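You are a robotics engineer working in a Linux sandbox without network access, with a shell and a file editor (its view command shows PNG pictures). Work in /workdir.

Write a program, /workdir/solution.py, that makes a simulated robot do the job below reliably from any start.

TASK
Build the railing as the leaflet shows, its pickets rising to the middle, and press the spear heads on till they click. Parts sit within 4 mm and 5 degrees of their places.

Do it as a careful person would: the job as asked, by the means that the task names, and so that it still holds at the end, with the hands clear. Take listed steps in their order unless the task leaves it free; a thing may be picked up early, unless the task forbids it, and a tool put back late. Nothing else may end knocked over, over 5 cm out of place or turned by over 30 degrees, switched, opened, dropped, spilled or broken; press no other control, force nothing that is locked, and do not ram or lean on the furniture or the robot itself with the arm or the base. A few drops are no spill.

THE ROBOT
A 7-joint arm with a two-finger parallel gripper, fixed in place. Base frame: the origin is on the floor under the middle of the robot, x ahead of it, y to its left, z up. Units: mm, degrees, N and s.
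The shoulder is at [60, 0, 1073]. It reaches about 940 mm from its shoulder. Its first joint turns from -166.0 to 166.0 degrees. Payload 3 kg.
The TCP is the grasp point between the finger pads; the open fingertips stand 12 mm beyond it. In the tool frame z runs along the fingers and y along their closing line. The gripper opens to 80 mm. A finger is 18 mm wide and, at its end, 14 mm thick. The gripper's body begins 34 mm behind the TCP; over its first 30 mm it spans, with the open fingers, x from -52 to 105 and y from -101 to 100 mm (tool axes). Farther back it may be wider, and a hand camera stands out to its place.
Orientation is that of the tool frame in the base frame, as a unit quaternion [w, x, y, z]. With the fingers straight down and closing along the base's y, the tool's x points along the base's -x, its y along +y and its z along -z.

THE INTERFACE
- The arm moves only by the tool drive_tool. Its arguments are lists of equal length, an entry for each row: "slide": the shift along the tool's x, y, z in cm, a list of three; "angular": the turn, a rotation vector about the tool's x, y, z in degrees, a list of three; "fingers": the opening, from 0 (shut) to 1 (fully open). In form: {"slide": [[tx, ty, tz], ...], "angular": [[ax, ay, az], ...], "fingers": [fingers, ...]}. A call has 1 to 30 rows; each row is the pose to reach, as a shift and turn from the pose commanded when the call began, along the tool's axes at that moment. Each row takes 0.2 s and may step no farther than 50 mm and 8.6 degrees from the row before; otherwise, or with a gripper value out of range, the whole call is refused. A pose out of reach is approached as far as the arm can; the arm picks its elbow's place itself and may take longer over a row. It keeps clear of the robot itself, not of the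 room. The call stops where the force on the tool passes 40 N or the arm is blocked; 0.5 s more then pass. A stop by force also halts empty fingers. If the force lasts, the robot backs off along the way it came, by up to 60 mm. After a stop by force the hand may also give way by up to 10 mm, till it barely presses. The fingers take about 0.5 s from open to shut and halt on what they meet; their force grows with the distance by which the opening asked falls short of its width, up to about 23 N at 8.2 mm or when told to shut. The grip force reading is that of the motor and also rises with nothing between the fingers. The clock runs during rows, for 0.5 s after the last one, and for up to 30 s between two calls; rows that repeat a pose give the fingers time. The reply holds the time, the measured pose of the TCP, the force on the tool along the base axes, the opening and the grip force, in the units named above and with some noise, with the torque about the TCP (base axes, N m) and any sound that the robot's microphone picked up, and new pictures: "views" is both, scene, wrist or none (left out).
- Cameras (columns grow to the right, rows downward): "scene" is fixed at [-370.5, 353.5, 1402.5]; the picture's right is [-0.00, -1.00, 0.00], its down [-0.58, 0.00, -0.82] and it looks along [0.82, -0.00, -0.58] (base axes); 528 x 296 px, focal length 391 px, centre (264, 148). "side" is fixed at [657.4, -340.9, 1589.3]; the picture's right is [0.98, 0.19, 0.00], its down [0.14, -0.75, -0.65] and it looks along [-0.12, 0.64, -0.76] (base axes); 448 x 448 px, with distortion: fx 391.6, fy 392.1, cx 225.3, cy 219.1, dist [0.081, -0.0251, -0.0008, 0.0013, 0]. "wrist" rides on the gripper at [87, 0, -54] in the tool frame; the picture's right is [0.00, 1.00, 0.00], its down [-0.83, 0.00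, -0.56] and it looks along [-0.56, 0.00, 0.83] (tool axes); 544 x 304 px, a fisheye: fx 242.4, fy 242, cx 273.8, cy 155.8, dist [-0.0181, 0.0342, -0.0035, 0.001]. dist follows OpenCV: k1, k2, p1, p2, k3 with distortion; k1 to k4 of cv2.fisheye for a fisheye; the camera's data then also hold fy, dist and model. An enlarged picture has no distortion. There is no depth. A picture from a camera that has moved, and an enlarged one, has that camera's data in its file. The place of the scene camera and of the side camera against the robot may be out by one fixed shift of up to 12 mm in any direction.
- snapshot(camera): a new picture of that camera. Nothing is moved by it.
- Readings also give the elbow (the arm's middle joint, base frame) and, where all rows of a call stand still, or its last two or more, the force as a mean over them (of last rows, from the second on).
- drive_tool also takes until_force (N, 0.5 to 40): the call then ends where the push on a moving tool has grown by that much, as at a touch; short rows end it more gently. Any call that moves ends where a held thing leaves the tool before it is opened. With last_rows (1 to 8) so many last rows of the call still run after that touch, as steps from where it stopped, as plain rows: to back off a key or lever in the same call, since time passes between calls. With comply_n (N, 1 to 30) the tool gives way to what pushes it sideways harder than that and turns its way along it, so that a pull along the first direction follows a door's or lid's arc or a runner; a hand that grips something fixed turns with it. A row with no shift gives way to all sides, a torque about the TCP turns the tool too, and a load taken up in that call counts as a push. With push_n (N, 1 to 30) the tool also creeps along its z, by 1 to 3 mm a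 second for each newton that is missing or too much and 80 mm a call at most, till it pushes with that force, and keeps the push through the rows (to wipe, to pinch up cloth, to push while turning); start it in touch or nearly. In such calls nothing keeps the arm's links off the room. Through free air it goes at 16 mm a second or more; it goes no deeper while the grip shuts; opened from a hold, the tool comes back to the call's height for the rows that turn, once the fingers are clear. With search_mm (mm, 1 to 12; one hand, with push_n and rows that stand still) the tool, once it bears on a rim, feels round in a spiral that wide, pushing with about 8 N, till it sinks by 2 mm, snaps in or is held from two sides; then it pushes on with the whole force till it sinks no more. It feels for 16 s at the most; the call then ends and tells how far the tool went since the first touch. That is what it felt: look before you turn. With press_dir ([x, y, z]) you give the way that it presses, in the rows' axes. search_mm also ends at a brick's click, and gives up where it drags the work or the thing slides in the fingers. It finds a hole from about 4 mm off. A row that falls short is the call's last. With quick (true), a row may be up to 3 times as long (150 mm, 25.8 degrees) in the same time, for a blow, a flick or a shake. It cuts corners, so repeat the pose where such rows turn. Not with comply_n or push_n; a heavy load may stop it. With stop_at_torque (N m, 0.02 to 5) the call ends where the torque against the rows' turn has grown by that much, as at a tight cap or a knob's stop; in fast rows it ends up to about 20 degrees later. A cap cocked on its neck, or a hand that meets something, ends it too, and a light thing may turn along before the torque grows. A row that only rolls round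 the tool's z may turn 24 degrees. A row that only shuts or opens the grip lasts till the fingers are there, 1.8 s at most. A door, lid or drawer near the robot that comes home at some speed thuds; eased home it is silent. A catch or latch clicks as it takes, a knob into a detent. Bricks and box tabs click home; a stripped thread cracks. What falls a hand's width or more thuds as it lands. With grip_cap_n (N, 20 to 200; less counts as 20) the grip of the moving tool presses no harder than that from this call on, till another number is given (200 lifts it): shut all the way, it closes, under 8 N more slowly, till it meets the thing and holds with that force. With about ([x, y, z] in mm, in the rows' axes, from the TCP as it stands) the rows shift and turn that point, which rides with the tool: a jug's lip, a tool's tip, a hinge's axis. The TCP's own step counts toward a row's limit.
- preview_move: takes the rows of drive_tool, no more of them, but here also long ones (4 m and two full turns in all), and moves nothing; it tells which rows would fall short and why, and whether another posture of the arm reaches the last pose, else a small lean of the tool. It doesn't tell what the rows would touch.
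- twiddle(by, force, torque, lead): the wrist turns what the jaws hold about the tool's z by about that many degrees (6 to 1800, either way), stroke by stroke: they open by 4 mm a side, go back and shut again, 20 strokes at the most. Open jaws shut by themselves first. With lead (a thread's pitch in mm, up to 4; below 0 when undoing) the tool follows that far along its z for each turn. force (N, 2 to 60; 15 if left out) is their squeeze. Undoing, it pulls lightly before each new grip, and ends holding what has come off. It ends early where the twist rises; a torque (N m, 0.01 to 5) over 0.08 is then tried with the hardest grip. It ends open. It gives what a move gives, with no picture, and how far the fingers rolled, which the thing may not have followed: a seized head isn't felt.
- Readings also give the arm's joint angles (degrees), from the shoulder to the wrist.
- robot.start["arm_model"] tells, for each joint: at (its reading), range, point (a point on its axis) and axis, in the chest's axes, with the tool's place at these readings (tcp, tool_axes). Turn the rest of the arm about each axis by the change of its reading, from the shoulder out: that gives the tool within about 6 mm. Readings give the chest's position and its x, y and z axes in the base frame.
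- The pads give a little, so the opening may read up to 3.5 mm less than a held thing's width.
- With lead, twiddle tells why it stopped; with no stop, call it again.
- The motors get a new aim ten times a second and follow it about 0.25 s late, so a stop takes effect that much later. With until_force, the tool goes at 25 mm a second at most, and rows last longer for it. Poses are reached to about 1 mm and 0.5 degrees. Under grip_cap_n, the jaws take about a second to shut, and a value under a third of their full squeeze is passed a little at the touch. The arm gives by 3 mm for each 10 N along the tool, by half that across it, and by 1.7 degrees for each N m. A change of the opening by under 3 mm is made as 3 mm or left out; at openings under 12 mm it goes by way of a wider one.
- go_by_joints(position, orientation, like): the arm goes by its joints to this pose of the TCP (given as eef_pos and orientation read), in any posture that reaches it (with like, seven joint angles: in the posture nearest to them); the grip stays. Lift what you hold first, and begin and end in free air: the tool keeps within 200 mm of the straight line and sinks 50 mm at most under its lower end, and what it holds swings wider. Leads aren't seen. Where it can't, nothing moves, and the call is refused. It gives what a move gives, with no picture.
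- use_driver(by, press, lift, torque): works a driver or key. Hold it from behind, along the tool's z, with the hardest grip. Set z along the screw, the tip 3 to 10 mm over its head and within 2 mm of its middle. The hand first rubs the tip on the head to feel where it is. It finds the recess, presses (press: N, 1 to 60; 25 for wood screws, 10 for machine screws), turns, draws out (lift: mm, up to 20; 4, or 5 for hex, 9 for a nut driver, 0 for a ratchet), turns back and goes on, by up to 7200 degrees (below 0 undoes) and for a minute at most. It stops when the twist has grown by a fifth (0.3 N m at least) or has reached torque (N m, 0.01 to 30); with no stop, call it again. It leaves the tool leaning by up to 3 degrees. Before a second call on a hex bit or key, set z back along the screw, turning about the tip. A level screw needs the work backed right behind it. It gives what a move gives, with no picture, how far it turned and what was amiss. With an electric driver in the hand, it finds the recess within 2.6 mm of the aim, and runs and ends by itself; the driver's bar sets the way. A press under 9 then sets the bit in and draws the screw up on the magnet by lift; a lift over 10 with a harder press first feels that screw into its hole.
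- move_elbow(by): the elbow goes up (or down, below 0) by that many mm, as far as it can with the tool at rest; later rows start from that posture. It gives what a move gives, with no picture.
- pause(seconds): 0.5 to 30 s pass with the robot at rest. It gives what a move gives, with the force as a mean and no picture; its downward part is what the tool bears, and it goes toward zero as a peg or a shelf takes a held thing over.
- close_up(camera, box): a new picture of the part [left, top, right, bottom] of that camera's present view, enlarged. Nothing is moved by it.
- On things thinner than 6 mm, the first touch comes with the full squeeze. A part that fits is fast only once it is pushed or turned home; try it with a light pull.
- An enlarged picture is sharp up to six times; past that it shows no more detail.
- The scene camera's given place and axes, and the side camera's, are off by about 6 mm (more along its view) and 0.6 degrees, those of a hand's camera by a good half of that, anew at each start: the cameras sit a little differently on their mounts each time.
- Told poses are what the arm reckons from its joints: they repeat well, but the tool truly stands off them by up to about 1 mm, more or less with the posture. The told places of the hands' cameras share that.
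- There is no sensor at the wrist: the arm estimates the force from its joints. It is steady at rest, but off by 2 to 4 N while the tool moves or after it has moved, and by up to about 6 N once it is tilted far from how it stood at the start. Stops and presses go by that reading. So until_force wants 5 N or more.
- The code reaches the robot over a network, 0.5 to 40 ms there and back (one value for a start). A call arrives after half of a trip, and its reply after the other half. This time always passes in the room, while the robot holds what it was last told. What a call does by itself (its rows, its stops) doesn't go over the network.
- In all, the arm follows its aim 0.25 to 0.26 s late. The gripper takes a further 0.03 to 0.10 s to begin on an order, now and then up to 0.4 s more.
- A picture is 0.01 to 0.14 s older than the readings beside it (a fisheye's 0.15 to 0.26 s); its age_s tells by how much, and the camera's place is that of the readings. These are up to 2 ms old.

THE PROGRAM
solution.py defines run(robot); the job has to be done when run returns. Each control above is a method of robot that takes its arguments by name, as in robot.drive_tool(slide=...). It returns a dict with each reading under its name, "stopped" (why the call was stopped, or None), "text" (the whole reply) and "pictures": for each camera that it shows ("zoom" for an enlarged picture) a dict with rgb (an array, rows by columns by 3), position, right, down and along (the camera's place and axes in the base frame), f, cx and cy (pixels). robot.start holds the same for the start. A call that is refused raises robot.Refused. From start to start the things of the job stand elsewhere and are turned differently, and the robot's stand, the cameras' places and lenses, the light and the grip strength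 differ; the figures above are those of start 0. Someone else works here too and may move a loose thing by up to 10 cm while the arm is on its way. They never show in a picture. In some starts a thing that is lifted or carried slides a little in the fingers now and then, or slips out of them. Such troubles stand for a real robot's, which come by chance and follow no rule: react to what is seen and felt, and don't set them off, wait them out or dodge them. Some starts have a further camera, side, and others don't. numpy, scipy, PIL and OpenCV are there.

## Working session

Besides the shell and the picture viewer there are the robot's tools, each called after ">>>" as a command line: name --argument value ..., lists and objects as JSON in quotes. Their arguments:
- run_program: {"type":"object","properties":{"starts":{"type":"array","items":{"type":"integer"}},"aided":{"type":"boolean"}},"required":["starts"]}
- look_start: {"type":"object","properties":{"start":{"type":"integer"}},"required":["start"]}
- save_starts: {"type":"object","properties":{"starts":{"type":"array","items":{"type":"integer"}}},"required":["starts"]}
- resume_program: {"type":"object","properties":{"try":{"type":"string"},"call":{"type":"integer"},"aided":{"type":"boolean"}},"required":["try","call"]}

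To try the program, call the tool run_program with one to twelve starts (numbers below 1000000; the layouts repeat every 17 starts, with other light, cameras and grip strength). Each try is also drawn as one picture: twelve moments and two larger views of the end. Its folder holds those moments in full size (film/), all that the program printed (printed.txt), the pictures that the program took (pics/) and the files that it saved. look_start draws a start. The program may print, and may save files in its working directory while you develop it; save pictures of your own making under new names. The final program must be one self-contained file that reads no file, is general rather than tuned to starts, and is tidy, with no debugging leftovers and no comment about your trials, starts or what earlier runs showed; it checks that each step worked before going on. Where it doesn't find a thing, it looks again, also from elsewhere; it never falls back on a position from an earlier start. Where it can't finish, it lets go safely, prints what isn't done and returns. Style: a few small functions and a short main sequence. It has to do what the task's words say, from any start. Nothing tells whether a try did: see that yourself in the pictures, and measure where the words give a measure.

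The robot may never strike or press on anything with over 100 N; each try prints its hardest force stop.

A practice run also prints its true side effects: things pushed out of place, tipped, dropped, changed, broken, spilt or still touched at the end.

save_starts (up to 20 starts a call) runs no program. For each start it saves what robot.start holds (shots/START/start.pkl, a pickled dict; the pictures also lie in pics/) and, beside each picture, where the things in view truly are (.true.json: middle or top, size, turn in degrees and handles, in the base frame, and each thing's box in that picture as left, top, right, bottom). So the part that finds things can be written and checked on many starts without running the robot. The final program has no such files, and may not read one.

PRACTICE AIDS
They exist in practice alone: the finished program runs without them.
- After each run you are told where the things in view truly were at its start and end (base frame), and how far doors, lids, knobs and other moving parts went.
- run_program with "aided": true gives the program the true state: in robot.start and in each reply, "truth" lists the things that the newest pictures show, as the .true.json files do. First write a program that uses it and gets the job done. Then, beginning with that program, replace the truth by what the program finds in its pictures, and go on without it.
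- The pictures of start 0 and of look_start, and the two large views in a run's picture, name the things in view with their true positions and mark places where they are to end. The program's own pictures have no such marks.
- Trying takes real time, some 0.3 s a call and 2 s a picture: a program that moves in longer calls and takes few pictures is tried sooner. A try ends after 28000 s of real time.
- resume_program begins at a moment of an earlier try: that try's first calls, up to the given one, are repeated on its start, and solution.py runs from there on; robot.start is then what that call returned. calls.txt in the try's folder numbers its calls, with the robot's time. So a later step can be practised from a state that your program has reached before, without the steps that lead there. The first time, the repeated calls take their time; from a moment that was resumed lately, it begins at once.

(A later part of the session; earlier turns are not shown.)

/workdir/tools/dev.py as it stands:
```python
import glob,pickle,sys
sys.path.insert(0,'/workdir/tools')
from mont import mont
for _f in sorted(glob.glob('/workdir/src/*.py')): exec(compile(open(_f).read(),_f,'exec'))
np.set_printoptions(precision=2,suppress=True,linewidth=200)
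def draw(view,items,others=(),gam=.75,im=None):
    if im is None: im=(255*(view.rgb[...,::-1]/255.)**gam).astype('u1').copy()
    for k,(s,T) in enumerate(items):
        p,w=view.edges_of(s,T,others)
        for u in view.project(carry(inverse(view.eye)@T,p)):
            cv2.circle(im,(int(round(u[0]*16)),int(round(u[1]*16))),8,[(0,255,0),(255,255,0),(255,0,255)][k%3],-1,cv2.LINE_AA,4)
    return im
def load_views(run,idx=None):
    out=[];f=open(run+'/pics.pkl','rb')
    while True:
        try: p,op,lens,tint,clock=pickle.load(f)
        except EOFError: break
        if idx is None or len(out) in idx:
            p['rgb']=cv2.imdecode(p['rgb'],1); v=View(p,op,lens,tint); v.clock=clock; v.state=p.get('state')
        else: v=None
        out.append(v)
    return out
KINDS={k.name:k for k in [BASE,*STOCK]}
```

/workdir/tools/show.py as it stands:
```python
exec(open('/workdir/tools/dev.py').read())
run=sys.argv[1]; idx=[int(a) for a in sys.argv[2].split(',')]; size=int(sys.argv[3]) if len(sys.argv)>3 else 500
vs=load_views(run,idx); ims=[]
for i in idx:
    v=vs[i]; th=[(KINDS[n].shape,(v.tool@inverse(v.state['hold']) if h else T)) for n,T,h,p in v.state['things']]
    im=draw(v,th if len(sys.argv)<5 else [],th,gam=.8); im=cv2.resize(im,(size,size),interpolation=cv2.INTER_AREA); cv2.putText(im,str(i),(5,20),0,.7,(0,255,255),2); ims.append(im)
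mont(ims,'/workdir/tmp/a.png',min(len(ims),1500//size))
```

```bash
cd /workdir && export OMP_NUM_THREADS=1 OPENBLAS_NUM_THREADS=1; awk '/mv 41[0-9] /{p=1} /mv 450 /{p=0} p' runs/024_start105/log.txt | sed 's/ q \[[^]]*\]//; s/mean force.*heard/heard/; s/mean force.*//' | cut -c1-190; rm -f tmp/a.png; python tools/show.py runs/024_start105 84,85,86,87,88,89 500
```

```text
   mv 410 660.9 [423.8 467.6 915.4] err [ 0.08 -0.1   0.09  0.01 -0.01  0.06] F [-0.2, 0.1, 0.3] gap 11.4 42.0 
   mv 411 662.2 [423.8 467.6 915.4] err [ 0.08 -0.1   0.09 -0.16  0.03 -0.54] F [0.2, -0.6, 1.3] gap 23.6 0.0  
   mv 412 664.1 [ 423.8  468.5 1042.9] err [ 0.14 -0.53  0.85 -0.01  0.01 -0.28] F [-2.3, 0.3, -1.2] gap 23.6 0.1 
   mv 413 665.6 [ 423.7  468.5 1043. ] err [ 0.04 -0.47  0.76 -0.02  0.01 -0.39] F [-2.4, 0.3, -1.2] gap 80.2 0.0  
   pic 82 f 1032.9
  base 0.0 [-0.  0.  0. -0. -0. -0.]
  sits ring 0.74 [-0.66 -0.03  0.64 -0.53 -0.9   0.03] TRUE [ 0.1  3.7 -1.7] tilt 90
transfer ring grip 0 0.08 0.26 tops 65 140.8 goal [-96.    0.  118.2]
   mv 416 670.2 [662.4 314.7 864.3] err [ 0.04 -0.27  0.1  -0.36 -0.03 -0.16] F [-1.0, 1.0, -0.1] gap 80.2 0.0 
   pic 83 f 1008.7
  locate ring 0.86 [-0.26  0.07 -0.02  0.    0.12 -0.  ] TRUE [ 0.1  1.1 -1.1] tilt 90
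   mv 419 673.0 [662.4 314.1 864.5] err [-0.05  0.28 -0.19  0.3  -0.23  0.36] F [-0.2, 1.2, -0.9] gap 22.8 0.1  
   mv 420 676.1 [662.8 315.  799.6] err [-0.34 -0.68 -0.27  0.3  -0.23  0.36] F [-1.4, -0.7, 0.5] gap 22.8 0.1 
   mv 421 677.5 [662.8 315.  799.5] err [-0.31 -0.68 -0.17  0.3  -0.23  0.36] F [-1.3, -0.6, 0.3] gap 11.4 42.0  
   mv 422 678.6 [662.5 314.6 819.9] err [-0.43 -0.18 -0.56  0.3  -0.23  0.36] F [0.2, -0.5, -0.9] gap 11.4 42.0 
   mv 423 679.9 [662.8 314.5 864.6] err [-0.03 -0.28 -0.31  0.3  -0.23  0.36] F [-0.6, 0.5, -1.1] gap 11.4 41.7 
   mv 424 681.8 [ 472.8  424.6 1026.2] err [-0.25  0.18 -0.39  0.    0.16 -0.21] F [0.2, 0.0, -0.5] gap 11.4 41.4 
   pic 84 f 392.5
  held ring 0.89 [-1.03 -0.24  1.69  0.06 -0.   -0.05] TRUE [1.4 0.5 0.4] tilt 89
  base 0.97 [ 0.25 -0.12 -0.06 -0.    0.   -0.01]
   mv 427 684.4 [471.8 425.8 991.4] err [-0.13  0.07  0.32  0.22 -0.17  0.33] F [-1.2, -1.8, -0.9] gap 11.4 41.9 
   pic 85 f 435.6
  held ring 0.9 [-0.26 -0.08  0.23  0.05 -0.   -0.03] TRUE [ 1.3 -0.2  1. ] tilt 89
  base 0.96 [ 0.35 -0.03  0.02  0.    0.   -0.05]
  lower ring low 11.14 rise 95.8
   mv 430 686.8 [471.8 426.1 985.4] err [ 0.04 -0.32  0.07  0.08 -0.03  0.13] F [0.6, 0.2, 0.0] gap 11.4 41.9 
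   mv 431 688.9 [471.9 426.  971.2] err [ 0.21 -0.31  0.24  0.08 -0.03  0.13] F [0.2, -1.4, 0.1] gap 11.4 41.7 
   mv 432 692.5 [471.9 426.2 895. ] err [ 0.   -0.46 -0.19  0.08 -0.03  0.13] F [-1.0, -0.8, -0.6] gap 11.4 42.4 
   pic 86 f 821.4
  groove 0.5 ring -0.66 tilt 0.0 TRUE [ 1.2 -0.   0.9] tilt 89
   mv 435 695.0 [471.3 425.9 894.8] err [-0.18 -0.04  0.44  0.    0.01 -0.06] F [-0.8, -0.4, -0.7] gap 11.4 41.7 
   mv 436 696.3 [471.3 425.9 894.8] err [-0.18 -0.04  0.44  0.    0.01 -0.06] F [-0.8, -0.4, -0.4] gap 23.2 0.0  
   mv 437 698.2 [ 472.1  425.4 1024.5] err [ 0.59  0.34 -0.22  0.05 -0.03 -0.28] F [0.0, 0.6, 0.2] gap 23.2 0.0 
   mv 438 699.7 [ 472.   426.5 1024.2] err [-0.14 -0.42  0.21  0.05 -0.03 -0.28] F [-0.1, 1.5, 1.5] gap 79.4 0.1  
   pic 87 f 1060.4
  base 0.63 [-0.68 -0.2  -0.01  0.   -0.    0.01]
  sits ring 0.96 [ 0.09  0.69  0.05 -0.73  0.62  0.01] TRUE [-0.2  2.6 -1. ] tilt 90
   mv 441 706.6 [ 272.6  492.3 1118.2] err [ 0.01  0.3  -0.2   0.24  0.02  0.09] F [0.5, -0.4, 0.4] gap 79.4 0.1 
   pic 88 f 771.8
  base 0.9 [-1.1   0.26 -0.22 -0.   -0.    0.03]
  sits ring 0.56 [-0.78  1.53 -0.25  0.51 -0.22  0.12] TRUE [-0.4  0.4 -0.5] tilt 90
  sits ring 0.08 [ 0.59 -1.38 -1.88 -0.97 -0.16 -0.02] TRUE [ 45.7 -42.   -3.4] tilt 90
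  sits ring 0.53 [-0.44  0.68 -1.16  0.17 -0.47 -0.16] TRUE [ 0.2  0.8 -1.3] tilt 90
  sits ring 0.56 [-0.59  1.19 -0.59  0.72 -0.22  0.02] TRUE [-0.1  1.1 -0.7] tilt 90
   mv 444 713.4 [ 489.6  330.4 1077.4] err [ 0.1  -0.07  0.34 -0.14 -0.24  0.15] F [-0.8, 0.8, 0.7] gap 79.4 0.0 
   pic 89 f 790.1
  base 0.95 [ 0.06 -0.51  0.17 -0.   -0.    0.02]
  sits ring 0.35 [ 0.9   0.62 -1.22  0.45  0.9  -0.03] TRUE [ 45.5 -40.   -1. ] tilt 90
transfer flat rail grip 0 0.27 0.74 tops 65 123.3 goal [  0.    0.  146.2]
   mv 447 718.1 [257.6 386.9 887.9] err [-0.22 -0.19  0.26  0.11 -0.04  0.11] F [-0.5, -0.1, -0.7] gap 79.4 0.0 
   mv 448 719.1 [257.4 387.  828.2] err [-0.44 -0.13 -0.04 -0.04 -0.1   0.26] F [-1.0, -0.2, 1.6] gap 79.4 0.0 
   pic 90 f 331.9
  locate flat rail 0.72 [ 1.02 -0.11  0.1  -0.   -0.02 -0.02] TRUE [-0.9  1.4 -0.4] tilt 0
   mv 451 722.0 [257.3 386.9 828.3] err [ 0.52  0.28 -0.   -0.04 -0.09 -0.02] F [-0.6, -1.0, 1.7] gap 34.6 0.1  
   mv 452 725.1 [257.  387.2 763.3] err [ 0.09  0.27  0.3  -0.04 -0.09 -0.02] F [-0.2, 0.5, -0.6] gap 34.6 0.0 
   mv 453 726.4 [257.  387.2 763.3] err [ 0.09  0.27  0.3  -0.04 -0.09 -0.02] F [-0.2, 0.6, -0.5] gap 23.9 41.9  
   mv 454 727.5 [256.9 386.4 783.6] err [ 0.56  0.92 -0.   -0.04 -0.09 -0.02] F [0.1, -0.1, -2.2] gap 23.9 42.5 
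   mv 455 728.6 [257.4 387.2 828.3] err [ 0.38 -0.01 -0.   -0.04 -0.09 -0.02] F [1.7, 0.2, -1.7] gap 23.9 41.9 
   mv 456 730.3 [257.2 385.8 959.1] err [ 0.28  0.26 -0.22 -0.04 -0.01  0.14] F [-0.4, -0.9, -2.1] gap 23.9 41.9 
   mv 457 732.0 [ 397.4  490.5 1016.1] err [ 0.73  0.04  0.47 -0.06 -0.25  0.22] F [-1.0, 0.1, -3.6] gap 23.9 42.3 
   pic 91 f 302.5
  held flat rail 0.7 [-0.46  0.02  0.69 -0.   -0.05 -0.07] TRUE [ 0.1  1.2 -0.8] tilt 0
  base 0.89 [-0.52  0.01  0.02  0.   -0.    0.03]
   mv 460 734.9 [396.3 491.5 983.2] err [-0.55  0.09 -0.42  0.35  0.26 -0.17] F [-0.8, 0.9, -1.9] gap 23.9 41.9 
   pic 92 f 303.4
  held flat rail 0.72 [-0.03  0.01  0.04 -0.   -0.02  0.  ] TRUE [-0.   0.9 -0.5] tilt 0
  base 0.61 [-0.64  0.06  0.05  0.   -0.   -0.01]
  lower flat rail low 37.94 rise 78.3
   mv 463 737.3 [397.2 491.4 977.6] err [ 0.25 -0.73 -0.25 -0.06 -0.17  0.3 ] F [-0.2, 0.8, -1.7] gap 23.9 41.8 
   mv 464 739.2 [397.2 490.9 963.5] err [ 0.58 -0.35 -0.15 -0.06 -0.17  0.3 ] F [-0.4, 1.9, -2.1] gap 23.9 42.5 
   mv 465 741.0 [397.1 490.8 930.5] err [ 0.57 -0.21  0.49 -0.06 -0.17  0.3 ] F [-1.3, 0.1, -2.3] gap 23.9 42.2 
   mv 466 742.3 [397.1 490.7 930.5] err [ 0.63 -0.13  0.49 -0.17 -0.13  0.3 ] F [-0.7, 0.6, 0.7] gap 35.0 0.1  
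   mv 467 743.8 [ 397.8  490.8 1016.1] err [ 1.1  -0.67  0.25 -0.17 -0.13  0.3 ] F [-0.9, 0.3, 0.7] gap 35.0 0.0 
   mv 468 745.1 [ 397.8  490.9 1016.1] err [ 1.03 -0.74  0.25 -0.17 -0.13  0.3 ] F [-0.9, 0.3, 0.8] gap 80.2 0.0  
   pic 93 f 409.4
  base 0.83 [-0.23  0.04  0.1  -0.   -0.    0.02]
  sits flat rail 0.74 [-0.21  0.15  0.2  -0.04 -0.06  0.01] TRUE [-0.5  1.1 -1.4] tilt 0
   mv 471 748.8 [ 507.4  296.8 1131.7] err [ 0.07 -0.07  0.31 -0.05 -0.05  0.03] F [-0.6, -1.1, 0.4] gap 80.2 0.0 
   pic 94 f 783.5
  base 0.94 [ 0.4  -0.69  0.07 -0.    0.   -0.01]
  sits flat rail 0.75 [ 0.5  -0.1   0.23 -0.75 -0.    0.09] TRUE [-0.9  2.7 -1.4] tilt 0
transfer spear head grip 10 0.13 0.21 tops 65 65 goal [128.   0. 163.]
   mv 474 755.1 [789.  119.3 818.1] err [-0.38 -0.28  0.06 -0.24 -0.11 -0.18] F [-0.8, 0.4, 0.1] gap 80.2 0.0 
   pic 95 f 902.3
  locate spear head 0.95 [-0.16 -0.92 -1.14  0.05  0.   -0.  ] TRUE [ 0.9  1.1 -0.9] tilt 89
   mv 477 757.8 [787.8 121.1 818.2] err [ 0.26  0.42 -0.2   0.03  0.13  0.54] F [0.7, -0.3, 0.1] gap 28.1 0.0  
   mv 478 760.9 [787.5 120.8 753.7] err [ 0.68  0.42 -0.28  0.03  0.13  0.54] F [-0.1, 0.1, -0.4] gap 28.1 0.0 
   mv 479 762.2 [787.5 120.8 753.8] err [ 0.69  0.42 -0.38  0.03  0.13  0.54] F [-0.2, 0.2, -0.2] gap 16.3 41.9  
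   mv 480 763.4 [788.2 121.1 773.7] err [-0.02  0.14 -0.29  0.03  0.13  0.54] F [-0.2, 1.5, -1.2] gap 16.3 41.4 
   mv 481 764.5 [787.9 120.6 817.8] err [ 0.53 -0.    0.21 -0.02  0.24  0.54] F [-0.6, 0.7, -0.4] gap 16.3 42.2 
   mv 482 767.6 [620.8 418.3 985. ] err [ 0.23  0.03 -0.02  0.01  0.11  0.1 ] F [1.5, 2.1, -0.7] gap 16.3 42.1 
   mv 483 769.5 [ 296.5  578.4 1278.8] err [ 0.4  -0.16 -0.04  0.02 -0.04  0.02] F [-0.8, -0.2, 1.2] gap 16.3 41.9 
   mv 484 770.9 [296.7 578.3 978.3] err [-0.1  -0.22  0.17 -0.05 -0.12  0.24] F [1.5, -0.2, 0.5] gap 16.3 42.0 
   pic 96 f 414.5
  held spear head 0.94 [-0.21  0.12  0.41  0.   -0.06  0.04] TRUE [-0.   0.6  0.1] tilt 0
  base 0.99 [-0.94  0.1   0.01  0.   -0.   -0.  ]
   mv 487 773.6 [296.7 578.  943.7] err [-0.41  0.23  0.11 -0.16 -0.21 -0.11] F [1.0, -0.5, 1.0] gap 16.3 42.1 
   pic 97 f 416.5
  held spear head 0.92 [-0.03 -0.01  0.03  0.    0.03  0.01] TRUE [ 0.   0.9 -0.1] tilt 1
  base 0.99 [-0.47  0.03 -0.07  0.   -0.    0.01]
  lower spear head low 0.0 rise 19
   mv 490 776.0 [296.5 577.7 938.8] err [ 0.83  0.71 -0.05  0.12  0.1  -0.08] F [0.9, -0.6, 1.5] gap 16.3 41.6 
   mv 491 777.9 [296.5 577.7 924.7] err [ 0.73  0.71 -0.05  0.09  0.17 -0.05] F [1.5, 0.4, 4.1] gap 16.3 42.0 
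   mv 492 780.4 [297.3 578.6 912.6] err [ 7.63 -0.5  -0.03  0.09  0.42  0.22] F [1.1, -0.2, 17.6] gap 16.3 42.2  heard: snap
   mv 493 782.8 [297.3 578.5 912.7] err [ 7.73 -0.42  0.03  0.12  0.34  0.19] F [1.4, -0.2, 0.9] gap 28.1 0.0  
   mv 494 784.1 [296.2 578.1 978.1] err [ 0.13  0.61 -0.54  0.12 -0.06 -0.13] F [1.0, -1.1, 0.8] gap 28.1 0.0 
   mv 495 785.4 [296.2 578.1 978.1] err [ 0.13  0.61 -0.54  0.12 -0.06 -0.13] F [1.5, -0.9, 0.9] gap 80.2 0.1  
   pic 98 f 986.7
  base 0.95 [-0.45 -0.03  0.09  0.    0.    0.  ]
  sits spear head 0.94 [ 0.6  -0.15  0.12 -0.36  0.29  0.11] TRUE [0.  0.4 0.2] tilt 0
transfer spear head grip 8 0.37 0.85 tops 65 65 goal [ 64.   0. 183.]
   mv 498 792.1 [ 295.4  577.7 1108.7] err [ 0.39  0.15  0.05 -0.01 -0.04  0.02] F [1.9, 0.1, 0.0] gap 80.2 0.2 
   mv 499 794.0 [ 424.8  485.2 1006.9] err [-0.23  0.13 -0.04  0.11  0.09 -0.21] F [0.6, 2.5, 0.4] gap 80.2 0.3 
   mv 500 795.9 [ 481.1  416.3 1033.2] err [-0.16  0.3   0.26  0.05 -0.02  0.06] F [-1.3, 1.0, -0.4] gap 80.2 0.1 
   mv 501 798.9 [ 518.   295.8 1219.5] err [-0.63  0.22  0.11  0.15  0.2  -0.08] F [-0.4, -0.5, 0.3] gap 80.2 0.1 
   mv 502 801.5 [518.3 297.  819.7] err [ 0.6  -0.03  0.14 -0.28  0.22  0.13] F [-1.5, -0.8, 0.6] gap 80.2 0.2 
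   pic 99 f 908.7
  locate spear head 0.94 [-0.1   0.08 -0.56  0.22  0.   -0.01] 
   mv 505 804.8 [518.4 295.7 819.6] err [ 0.05  0.04  0.01  0.2  -0.04 -0.04] F [-1.0, -1.4, -0.2] gap 28.1 0.1  
   mv 506 807.9 [518.  296.  754.7] err [ 0.14 -0.45  0.04  0.2  -0.04 -0.04] F [-1.2, 0.2, 0.3] gap 28.1 0.1 
   mv 507 809.2 [518.  296.  754.6] err [ 0.12 -0.45  0.13  0.2  -0.04 -0.04] F [-1.1, 0.8, 0.4] gap 16.3 42.3  
   mv 508 810.3 [517.9 296.2 774.5] err [ 0.24 -0.63  0.26  0.36 -0.08 -0.02] F [-1.1, -0.8, -0.4] gap 16.3 41.8 
   mv 509 811.4 [518.2 296.4 820.1] err [ 0.68 -0.44 -0.38  0.2  -0.04 -0.04] F [-1.3, -0.7, 0.0] gap 16.3 41.6 
   mv 510 815.2 [518.6 295.9 950.4] err [ 0.04  0.47  0.36  0.28 -0.02 -0.07] F [-1.8, 0.1, 0.1] gap 16.3 42.0 
   mv 511 817.1 [505.5 336.6 940.4] err [-0.43  0.19 -0.23 -0.02  0.06  0.06] F [0.4, -1.6, 0.9] gap 16.3 42.4 
   mv 512 818.8 [ 488.6  414.3 1050. ] err [ 0.24 -0.18 -0.25  0.01 -0.21 -0.06] F [-0.2, -1.7, -1.6] gap 16.3 42.3 
   mv 513 821.7 [ 345.2  527.5 1299. ] err [ 0.76  0.2   0.27 -0.1  -0.17 -0.15] F [0.3, -5.7, 1.5] gap 16.3 41.9 
   mv 514 823.5 [344.9 527.9 998.2] err [-0.05 -0.29  0.24 -0.04 -0.08  0.07] F [-2.0, -7.0, 1.9] gap 16.3 42.1 
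   pic 100 f 408.6
  held spear head 0.95 [0.11 0.06 0.94 0.02 2.99 0.01] TRUE [ 49.4 -41.1  84.3] tilt 0
  base 0.0 [ 0. -0. -0. -0. -0.  0.]
   mv 517 826.1 [344.7 527.4 964.5] err [-0.03  0.   -0.35  0.02  0.05 -0.18] F [0.0, -5.4, 0.3] gap 16.3 42.2 
   pic 101 f 412.7
  held spear head 0.89 [ 0.07  0.01 -0.01  0.03  0.1   0.01] TRUE [ 48.1 -42.4  51. ] tilt 0
  base 0.0 [ 0. -0. -0. -0. -0.  0.]
  lower spear head low 0.0 rise 19
   mv 520 828.6 [344.6 528.2 958.1] err [-0.31 -0.56  0.03  0.07  0.2   0.16] F [-0.2, -5.5, 1.7] gap 16.3 41.9 
   mv 521 830.5 [345.5 528.1 945. ] err [ 0.45  0.19  0.74 -0.11  0.27  0.11] F [1.0, -5.0, 4.2] gap 16.3 42.2 
   mv 522 833.0 [346.4 529.9 932.8] err [ 6.63 -0.31  4.17 -0.1   0.99  0.32] F [-1.0, -7.7, 21.4] gap 16.3 41.7  heard: snap
   mv 523 835.2 [345.9 529.8 933. ] err [ 6.92 -0.62  3.82 -0.1   0.99  0.32] F [0.3, -6.6, 1.2] gap 28.5 0.1  
   mv 524 836.5 [344.6 528.1 998.5] err [ 0.1  -0.49  0.05 -0.03 -0.13  0.03] F [-1.0, -5.9, 2.0] gap 28.5 0.1 
   mv 525 838.0 [344.7 528.1 998.4] err [-0.01 -0.42  0.09 -0.03 -0.13  0.03] F [-0.7, -5.6, 1.6] gap 80.2 0.0  
   pic 102 f 985.7
  base 0.0 [ 0. -0. -0. -0. -0.  0.]
  sits spear head 0.98 [ 0.38 -0.11 -0.01 -0.82 -0.32 -0.06] TRUE [ 48.1 -42.   20. ] tilt 0
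transfer spear head grip 1 0.35 0.88 tops 65 65 goal [  0.   0. 203.]
   mv 528 841.7 [ 344.4  526.9 1058.9] err [ 0.18  0.17  0.    0.02 -0.14  0.04] F [-0.7, -4.1, 2.2] gap 80.2 0.0 
   mv 529 844.5 [493.1 208.5 924.5] err [ 0.24 -0.42  0.36 -0.08 -0.01  0.05] F [1.7, 0.9, -0.1] gap 80.2 0.0 
   mv 530 847.3 [393.7 213.6 820.6] err [-0.37 -0.26  0.2   0.04  0.2   0.2 ] F [-1.9, 1.0, 0.4] gap 80.2 0.1 
   pic 103 f 874.9
  locate spear head 0.96 [-0.04  0.04 -0.15  0.25  0.01 -0.01] 
   mv 533 850.2 [393.8 213.8 820.9] err [ 0.49 -0.09  0.34  0.25 -0.32 -0.1 ] F [0.1, 1.7, 1.5] gap 28.1 0.0  
   mv 534 853.3 [394.  214.1 756.6] err [ 0.4   0.21  0.16  0.25 -0.32 -0.1 ] F [-0.1, 0.8, 2.2] gap 28.1 0.0 
   mv 535 854.6 [394.  214.1 756.7] err [ 0.47  0.21  0.09  0.25 -0.32 -0.1 ] F [-0.2, 0.8, 2.7] gap 16.7 42.0  
   mv 536 855.7 [394.  214.1 777. ] err [ 0.68  0.21 -0.13  0.25 -0.32 -0.1 ] F [-0.6, 1.8, 1.4] gap 16.7 41.7 
   mv 537 856.8 [394.4 214.1 820.8] err [-0.    0.23 -0.    0.25 -0.32 -0.1 ] F [-1.1, 0.3, -0.1] gap 16.7 41.9 
   mv 538 859.0 [394.3 213.7 952.4] err [ 0.67  0.17 -0.08 -0.1   0.02  0.07] F [-1.3, 1.3, 1.3] gap 16.7 42.0 
   mv 539 864.9 [ 402.8  496.8 1018.3] err [ 0.32 -0.47  0.02 -0.12 -0.03  0.09] F [0.4, 1.3, 1.8] gap 16.7 42.5 
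   pic 104 f 334.3
  held spear head 0.83 [-0.17  0.07  0.46  0.   -0.6  -0.01] 
  base 0.0 [ 0. -0. -0. -0. -0.  0.]
   mv 542 867.4 [402.7 497.1 984.4] err [-0.46 -0.02 -0.22  0.22  0.24 -0.1 ] F [-0.1, 3.1, -0.4] gap 16.7 42.0 
   pic 105 f 435.2
  held spear head 0.89 [ 0.17  0.05  0.06 -0.01 -0.42 -0.01] 
  base 0.0 [ 0. -0. -0. -0. -0.  0.]
  lower spear head low 0.0 rise 19
   mv 545 869.9 [402.7 496.9 977.9] err [-0.25  0.11 -0.13  0.08 -0.39  0.04] F [1.5, 4.0, 1.3] gap 16.7 42.0 
   mv 546 871.8 [402.8 497.1 964.8] err [-0.74  0.05 -0.91  0.17 -0.35  0.  ] F [0.7, 4.1, 2.4] gap 16.7 41.8 
   mv 547 874.3 [403.4 497.3 952.4] err [-5.11  0.37 -5.89  0.09 -0.24 -0.08] F [-1.4, 1.6, 20.0] gap 16.7 41.8  heard: snap
   mv 548 876.5 [403.3 497.4 952.5] err [-5.18  0.23 -5.96  0.04 -0.37 -0.05] F [0.0, 1.6, -0.4] gap 27.7 0.0  
   mv 549 877.9 [ 402.5  497.1 1018. ] err [-0.3  -0.18 -0.21  0.13 -0.25  0.02] F [0.5, 3.6, -1.9] gap 27.7 0.0 
   mv 550 879.2 [ 402.5  497.1 1017.9] err [-0.23 -0.18 -0.14  0.13 -0.25  0.02] F [0.9, 2.6, -0.5] gap 79.4 0.0  
   pic 106 f 599.3
  base 0.0 [ 0. -0. -0. -0. -0.  0.]
  sits spear head 0.88 [ 0.45  0.51 -0.37  0.52 -0.13 -0.3 ] 
transfer spear head grip 8 0.66 0.23 tops 65 65 goal [-128.    0.  163.]
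   mv 553 888.3 [623.7 451.7 879.7] err [ 0.45 -0.22  0.04  0.01  0.12 -0.06] F [-0.2, 0.3, 1.4] gap 79.4 0.0 
   mv 554 889.2 [624.1 452.  820.5] err [ 0.31  0.18 -0.8  -0.1   0.14 -0.07] F [-0.1, 1.7, -1.5] gap 79.4 0.0 
   pic 107 f 886.1
  locate spear head 0.94 [-0.05  0.56 -0.69 -0.12  0.   -0.  ] 
   mv 557 892.2 [624.1 450.8 819.3] err [-0.18  0.29 -0.03  0.    0.13 -0.05] F [0.4, 0.7, -1.6] gap 28.1 0.1  
   mv 558 895.3 [623.6 450.5 755.4] err [ 0.27 -0.14 -0.28  0.    0.13 -0.05] F [-0.4, 0.4, 0.6] gap 28.1 0.1 
   mv 559 896.6 [623.5 450.5 755.2] err [ 0.33 -0.16 -0.07  0.    0.13 -0.05] F [-0.2, 0.4, 0.5] gap 16.3 41.5  
   mv 560 897.8 [623.7 450.5 775. ] err [ 0.1  -0.11  0.09 -0.01  0.13  0.06] F [-1.2, -0.6, -1.0] gap 16.3 42.1 
   mv 561 898.9 [623.8 450.3 819. ] err [-0.09 -0.27  0.29 -0.01  0.13  0.06] F [-0.5, 1.1, -0.6] gap 16.3 41.6 
   mv 562 901.0 [538.7 433.3 955.3] err [-0.77 -0.02  0.22  0.2  -0.03 -0.15] F [-0.5, -2.7, 0.6] gap 16.3 42.1 
   mv 563 902.6 [ 497.9  402.6 1188.6] err [-0.24  0.07  0.52  0.05  0.09 -0.23] F [-0.2, -2.6, 1.2] gap 16.3 41.7 
   mv 564 903.8 [498.1 402.4 978.8] err [ 0.    0.06  0.27 -0.03 -0.1  -0.22] F [-0.6, -1.5, 1.7] gap 16.3 41.7 
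   pic 108 f 408.6
  held spear head 0.91 [-0.12  0.05  0.33  0.   -0.13  0.01] 
  base 0.0 [ 0. -0. -0. -0. -0.  0.]
   mv 567 906.5 [498.8 402.2 944.4] err [ 0.23 -0.04  0.16 -0.14 -0.11  0.14] F [-0.3, -2.1, 1.8] gap 16.3 42.3 
   pic 109 f 410.5
  held spear head 0.91 [0.04 0.03 0.02 0.01 0.05 0.01] 
  base 0.97 [ 1.65 -0.31  0.26 -0.   -0.    0.01]
  lower spear head low 0.0 rise 19
   mv 570 909.0 [498.6 402.2 938.4] err [ 0.02 -0.27 -0.32  0.28 -0.19  0.24] F [-1.7, -2.7, 2.3] gap 16.3 42.2 
   mv 571 911.1 [498.9 402.1 925. ] err [ 0.66 -0.15 -0.51  0.33 -0.07  0.2 ] F [-0.8, -1.9, 4.7] gap 16.3 42.7 
   mv 572 913.7 [499.  403.1 913.1] err [ 7.55  0.66  1.28  0.37  0.25 -0.2 ] F [-0.4, -2.5, 23.4] gap 16.3 42.1  heard: snap
   mv 573 915.8 [498.8 402.9 913.2] err [ 7.65  0.38  1.32  0.39  0.32 -0.17] F [0.2, -1.9, 2.7] gap 28.5 0.0  
   mv 574 917.1 [498.6 402.  978.4] err [ 0.04 -0.42 -0.45  0.25 -0.11  0.27] F [-1.5, -3.1, 1.6] gap 28.5 0.0 
   mv 575 918.7 [498.4 402.3 978.6] err [ 0.18 -0.33 -0.07  0.36 -0.16  0.17] F [-1.3, -2.1, 2.2] gap 80.2 0.1  
   pic 110 f 986.7
  base 0.92 [ 1.05 -0.22  0.37 -0.   -0.    0.11]
  sits spear head 0.98 [-1.19  0.71 -0.38 -0.43 -0.16  0.81] 
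transfer spear head grip 36 1.33 4.47 tops 65 65 halt [596.18 110.41 747.61]
   mv 578 926.5 [ 498.   401.6 1109.6] err [ 0.25 -0.1   0.68  0.   -0.17  0.15] F [-0.1, -2.4, 0.6] gap 80.2 0.0 
   mv 579 928.2 [618.7 458.2 937.6] err [ 0.34  0.26 -0.21  0.07  0.02  0.03] F [-1.7, -5.3, 1.8] gap 80.2 0.1 
   mv 580 929.9 [723.  424.6 820.7] err [-0.24  0.01  0.66  0.01 -0.04 -0.03] F [0.2, -3.5, -0.2] gap 80.2 0.1 
   pic 111 f 869.7
  locate spear head 0.93 [-0.07  0.19 -0.59 -0.28  0.    0.01] 
   mv 583 932.8 [722.  423.4 821.3] err [-0.38 -0.23 -0.8  -0.19 -0.03  0.17] F [-1.2, -4.0, 1.5] gap 69.2 0.1  
   mv 584 935.9 [722.6 423.  756.8] err [-0.69  0.47 -0.75 -0.19 -0.03  0.17] F [-1.8, -3.2, 1.4] gap 69.2 0.0 
   mv 585 937.2 [722.6 423.3 756.7] err [-0.57  0.37 -0.47 -0.19 -0.03  0.17] F [-3.4, -2.6, -0.9] gap 57.4 41.8  
   mv 586 938.3 [722.1 423.9 777. ] err [-0.08 -0.3  -0.39 -0.19 -0.03  0.17] F [-0.7, -3.4, -0.9] gap 57.4 41.7 
   mv 587 939.4 [722.2 423.7 820.4] err [-0.77 -0.13  0.08 -0.19 -0.03  0.17] F [-0.3, -4.6, 0.5] gap 57.4 41.8 
   mv 588 941.8 [657.4 327.4 793.9] err [-0.28 -0.49  0.33 -0.22  0.22  0.12] F [0.0, -0.9, -1.1] gap 57.4 41.9 
   mv 589 943.8 [615.3  89.3 821.2] err [ 0.04  0.27  0.69 -0.02  0.13  0.28] F [-0.4, 3.2, 0.9] gap 57.4 42.3 
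   pic 112 f 499.7
  held spear head 0.87 [-0.84  0.19  0.16 -0.06  0.22  0.04] 
   mv 592 946.6 [617.1  89.7 768. ] err [-0.16 -0.78 -0.32  0.07 -0.29 -0.25] F [2.0, 4.1, -0.5] gap 57.4 42.8 
   pic 113 f 497.1
  held spear head 0.93 [-0.17  0.    0.1  -0.05  0.03  0.04] 
  lower spear head low 0.91 rise 0.0
   mv 595 949.0 [616.   90.3 761.8] err [0.06 0.65 0.24 0.01 0.01 0.28] F [-1.1, 2.6, -0.4] gap 57.4 42.4 
   mv 596 950.1 [616.   90.4 757.1] err [ 0.29  0.72 -0.09 -0.03  0.1   0.26] F [0.1, 2.7, 1.3] gap 57.4 42.2 
   mv 597 951.4 [616.   90.4 757.1] err [ 0.29  0.72 -0.09 -0.03  0.1   0.26] F [0.1, 2.6, 1.2] gap 69.2 0.0  
   mv 598 952.8 [615.9  90.3 821.3] err [ 0.47  0.71 -0.07 -0.16  0.13 -0.07] F [0.8, 2.9, 0.5] gap 69.2 0.0 
   mv 599 954.1 [616.   90.3 821.3] err [ 0.42  0.64 -0.12 -0.16  0.13 -0.07] F [0.9, 3.0, 0.5] gap 80.2 0.1  
transfer spear head grip 1 0.34 0.91 tops 65 101.62 goal [-64.   0. 183.]
   mv 600 956.9 [603.4 101.9 821.8] err [ 0.15 -0.39 -0.25  0.05 -0.28  0.02] F [-0.5, -0.7, 0.5] gap 80.2 0.1 
   pic 114 f 951.3
  locate spear head 0.97 [-0.06  0.03 -0.44  0.03  0.01 -0.  ] 
   mv 603 959.8 [603.5 102.7 821.7] err [ 0.02  0.13 -0.12 -0.17  0.28  0.22] F [-2.0, -1.9, 0.2] gap 27.7 0.1  
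   mv 604 962.9 [602.9 102.7 756.3] err [ 0.13 -0.29  0.38 -0.17  0.28  0.22] F [-1.4, -2.0, 0.9] gap 27.7 0.0 
   mv 605 964.2 [602.9 102.7 756.3] err [ 0.13 -0.29  0.38 -0.17  0.28  0.22] F [-1.4, -2.0, 1.0] gap 16.7 42.2  
   mv 606 965.4 [603.3 103.  776.2] err [ 0.01  0.2   0.41 -0.08  0.23  0.26] F [-0.4, -0.8, 1.1] gap 16.7 42.1 
   mv 607 966.7 [603.  103.  821.1] err [ 0.01 -0.01  0.71 -0.08  0.23  0.26] F [-2.4, -0.3, -0.5] gap 16.7 41.9 
   mv 608 973.3 [ 442.7  445.9 1095.3] err [-0.06  0.16  0.27  0.07 -0.02 -0.1 ] F [-1.1, 1.5, 0.0] gap 16.7 41.7 
   mv 609 974.2 [ 450.3  455.7 1036. ] err [-0.29 -0.45 -0.5   0.13  0.12 -0.13] F [-1.6, 3.6, -0.2] gap 16.7 41.4 
   pic 115 f 309.8
  held spear head 0.84 [-0.12  0.07  0.49  0.01  0.56  0.01] 
  base 0.0 [-0.  0.  0. -0. -0.  0.]
   mv 612 977.4 [450.4 454.9 963.4] err [ 0.42  0.25  0.5  -0.2  -0.36  0.16] F [0.9, 2.5, 0.9] gap 16.7 42.4 
   pic 116 f 439.9
  held spear head 0.89 [-0.13  0.02  0.21  0.   -0.63  0.01] 
  base 0.0 [-0.  0.  0. -0. -0.  0.]
  lower spear head low 0.0 rise 19
   mv 615 979.9 [450.3 455.1 958.2] err [-0.1   0.05 -0.11 -0.18  0.14  0.09] F [-0.6, 2.6, -0.7] gap 16.7 42.0 
   mv 616 981.8 [450.2 454.9 945.1] err [-0.89  0.1  -0.59 -0.18  0.14  0.09] F [0.0, 2.2, 0.4] gap 16.7 42.2 
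   mv 617 984.3 [451.1 455.9 932.5] err [-4.47  0.13 -6.06 -0.18  0.14  0.09] F [0.8, 2.7, 18.3] gap 16.7 41.7  heard: snap
   mv 618 986.0 [451.  455.6 932.6] err [-4.75  0.25 -5.92 -0.18  0.14  0.09] F [0.6, 3.4, 0.4] gap 27.7 0.0  
   mv 619 987.8 [ 449.8  454.3 1035.1] err [-0.96  0.2   0.35 -0.2   0.27  0.15] F [0.6, 2.9, 0.8] gap 27.7 0.1 
   mv 620 989.3 [ 449.8  454.1 1035. ] err [-0.99  0.33  0.53 -0.18  0.14  0.09] F [-0.7, 2.3, -0.5] gap 79.4 0.1  
   pic 117 f 660.1
  base 0.0 [-0.  0.  0. -0. -0.  0.]
  sits spear head 0.89 [-0.38  0.16  0.01 -0.04  0.07  0.41] 
   mv 623 993.9 [ 504.2  305.5 1193. ] err [ 0.25  0.13 -0.94  0.2  -0.07 -0.03] F [-2.4, -1.3, -0.5] gap 79.4 0.0 
   pic 118 f 710.9
  base 0.91 [ 0.25 -0.19  0.03 -0.    0.   -0.  ]
  sits spear head 0.71 [-0.2   0.23 -0.64  0.23 -0.23  0.93] 
  sits spear head 0.72 [-0.09  0.37 -0.54 -0.57 -0.58  0.56] TRUE [ 47.8 -41.7  19.7] tilt 0
  sits spear head 0.71 [-0.34  0.04 -0.42 -0.26 -0.15  0.06] TRUE [-0.1  0.7 -0.3] tilt 0
  sits spear head 0.71 [-0.72  0.3  -0.48 -0.54  0.11  1.09] 
  sits spear head 0.75 [-0.83  0.27 -0.14 -0.17  0.17  1.58] 
   mv 626 998.1 [ 443.6  224.1 1160.3] err [ 0.34  0.15 -0.44 -0.04 -0.01 -0.05] F [-0.7, -0.8, 0.7] gap 79.4 0.0 
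   pic 119 f 655.9
  base 0.82 [-0.1  -0.46  0.03 -0.   -0.   -0.08]
  sits short picket 0.92 [ 0.14  0.28  0.    0.06 -0.01  0.11] TRUE [ 0.   1.1 -0.8] tilt 0
  sits medium picket 0.84 [ 0.26  0.44  0.    0.03 -0.03  0.4 ] TRUE [ 0.   0.9 -0.8] tilt 0
  sits long picket 0.86 [ 0.13  0.2   0.    0.06 -0.03  0.14] TRUE [-0.5  1.9 -0.8] tilt 0
  sits short picket 0.82 [ 0.11  0.11  0.    0.05 -0.09  0.09] TRUE [-0.   1.6 -0.7] tilt 0
  sits medium picket 0.83 [-0.06  0.02 -0.    0.02 -0.04  0.36] TRUE [-0.1  1.7 -0.7] tilt 0
  sits channel rail 0.56 [ 0.34  0.11  0.38 -0.24 -0.   -0.03] TRUE [ 0.3  1.  -0.5] tilt 0
  sits flat rail 0.7 [ 0.01 -1.09 -0.01  0.1  -0.03  0.22] TRUE [ 0.3  2.8 -1.6] tilt 0
  sits ring 0.59 [-0.67 -0.34  0.14  0.34  1.79 -0.01] TRUE [-0.1  1.8 -2. ] tilt 90
  sits ring 0.18 [ 0.52 -0.29 -1.04  0.38 -0.39  0.03] TRUE [ 46.5 -40.5  -1.9] tilt 90
  sits ring 0.57 [-0.25 -0.22 -0.62  1.38  1.42  0.01] TRUE [-0.5  1.2 -1.8] tilt 90
  sits ring 0.56 [-0.22 -0.46 -0.77  0.58  0.63  0.05] TRUE [-1.5  1.  -2. ] tilt 90
  sits collar 0.76 [ 0.72 -0.13  0.64 -0.09  0.57 -0.13] TRUE [-0.2  1.7 -0.2] tilt 0
  sits collar 0.74 [ 0.1   0.22  0.26 -0.12  0.18  0.05] TRUE [-0.2  1.5 -0.4] tilt 0
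  sits spear head 0.74 [ 0.15 -0.04 -0.83 -0.14 -0.4   0.55] 
  sits spear head 0.7 [ 0.5   0.03 -0.9  -0.95 -0.63  0.92] TRUE [ 47.9 -41.2  19.3] tilt 0
  sits spear head 0.74 [ 0.09  0.15 -0.76 -0.52 -0.27  0.68] TRUE [ 0.   0.9 -0.6] tilt 0
  sits spear head 0.72 [-0.06 -0.22 -0.88 -0.85 -0.07  0.22] 
  sits spear head 0.77 [-0.2   0.06 -0.71 -0.18 -0.03  0.77] 
  sits collar 0.81 [ 0.54 -0.26  0.43 -0.5  -0.28 -0.04] TRUE [-0.6  1.4 -0.3] tilt 0
   mv 629 1005.9 [ 129.2  487.6 1160.6] err [-0.13 -0.06 -0.25  0.02  0.04  0.11] F [-1.6, 0.1, -1.8] gap 79.4 0.2 
   pic 120 f 660.5
  base 0.83 [-0.84  0.43 -0.15 -0.   -0.    0.03]
  sits ring 0.13 [ 0.29 -1.49 -1.42  0.06  0.61 -0.02] TRUE [ 46.3 -42.1  -3.2] tilt 90
   mv 632 1013.6 [ 569.9  425.8 1219.5] err [-0.41 -0.08  0.19  0.01  0.1   0.11] F [-0.3, -0.2, 1.3] gap 79.4 0.1 
   pic 121 f 608.1
  base 0.83 [-0.09  0.06  0.04 -0.   -0.    0.05]
  sits ring 0.06 [-0.61 -0.6   0.93 -1.14  0.23  0.  ] TRUE [ 48.2 -40.1  -2.2] tilt 90
   mv 635 1019.1 [ 317.6  330.5 1223.1] err [ 0.3  -0.39  0.04 -0.21 -0.1   0.18] F [-0.1, 1.8, -0.4] gap 79.4 0.0 
end 1019.1 286.19
```

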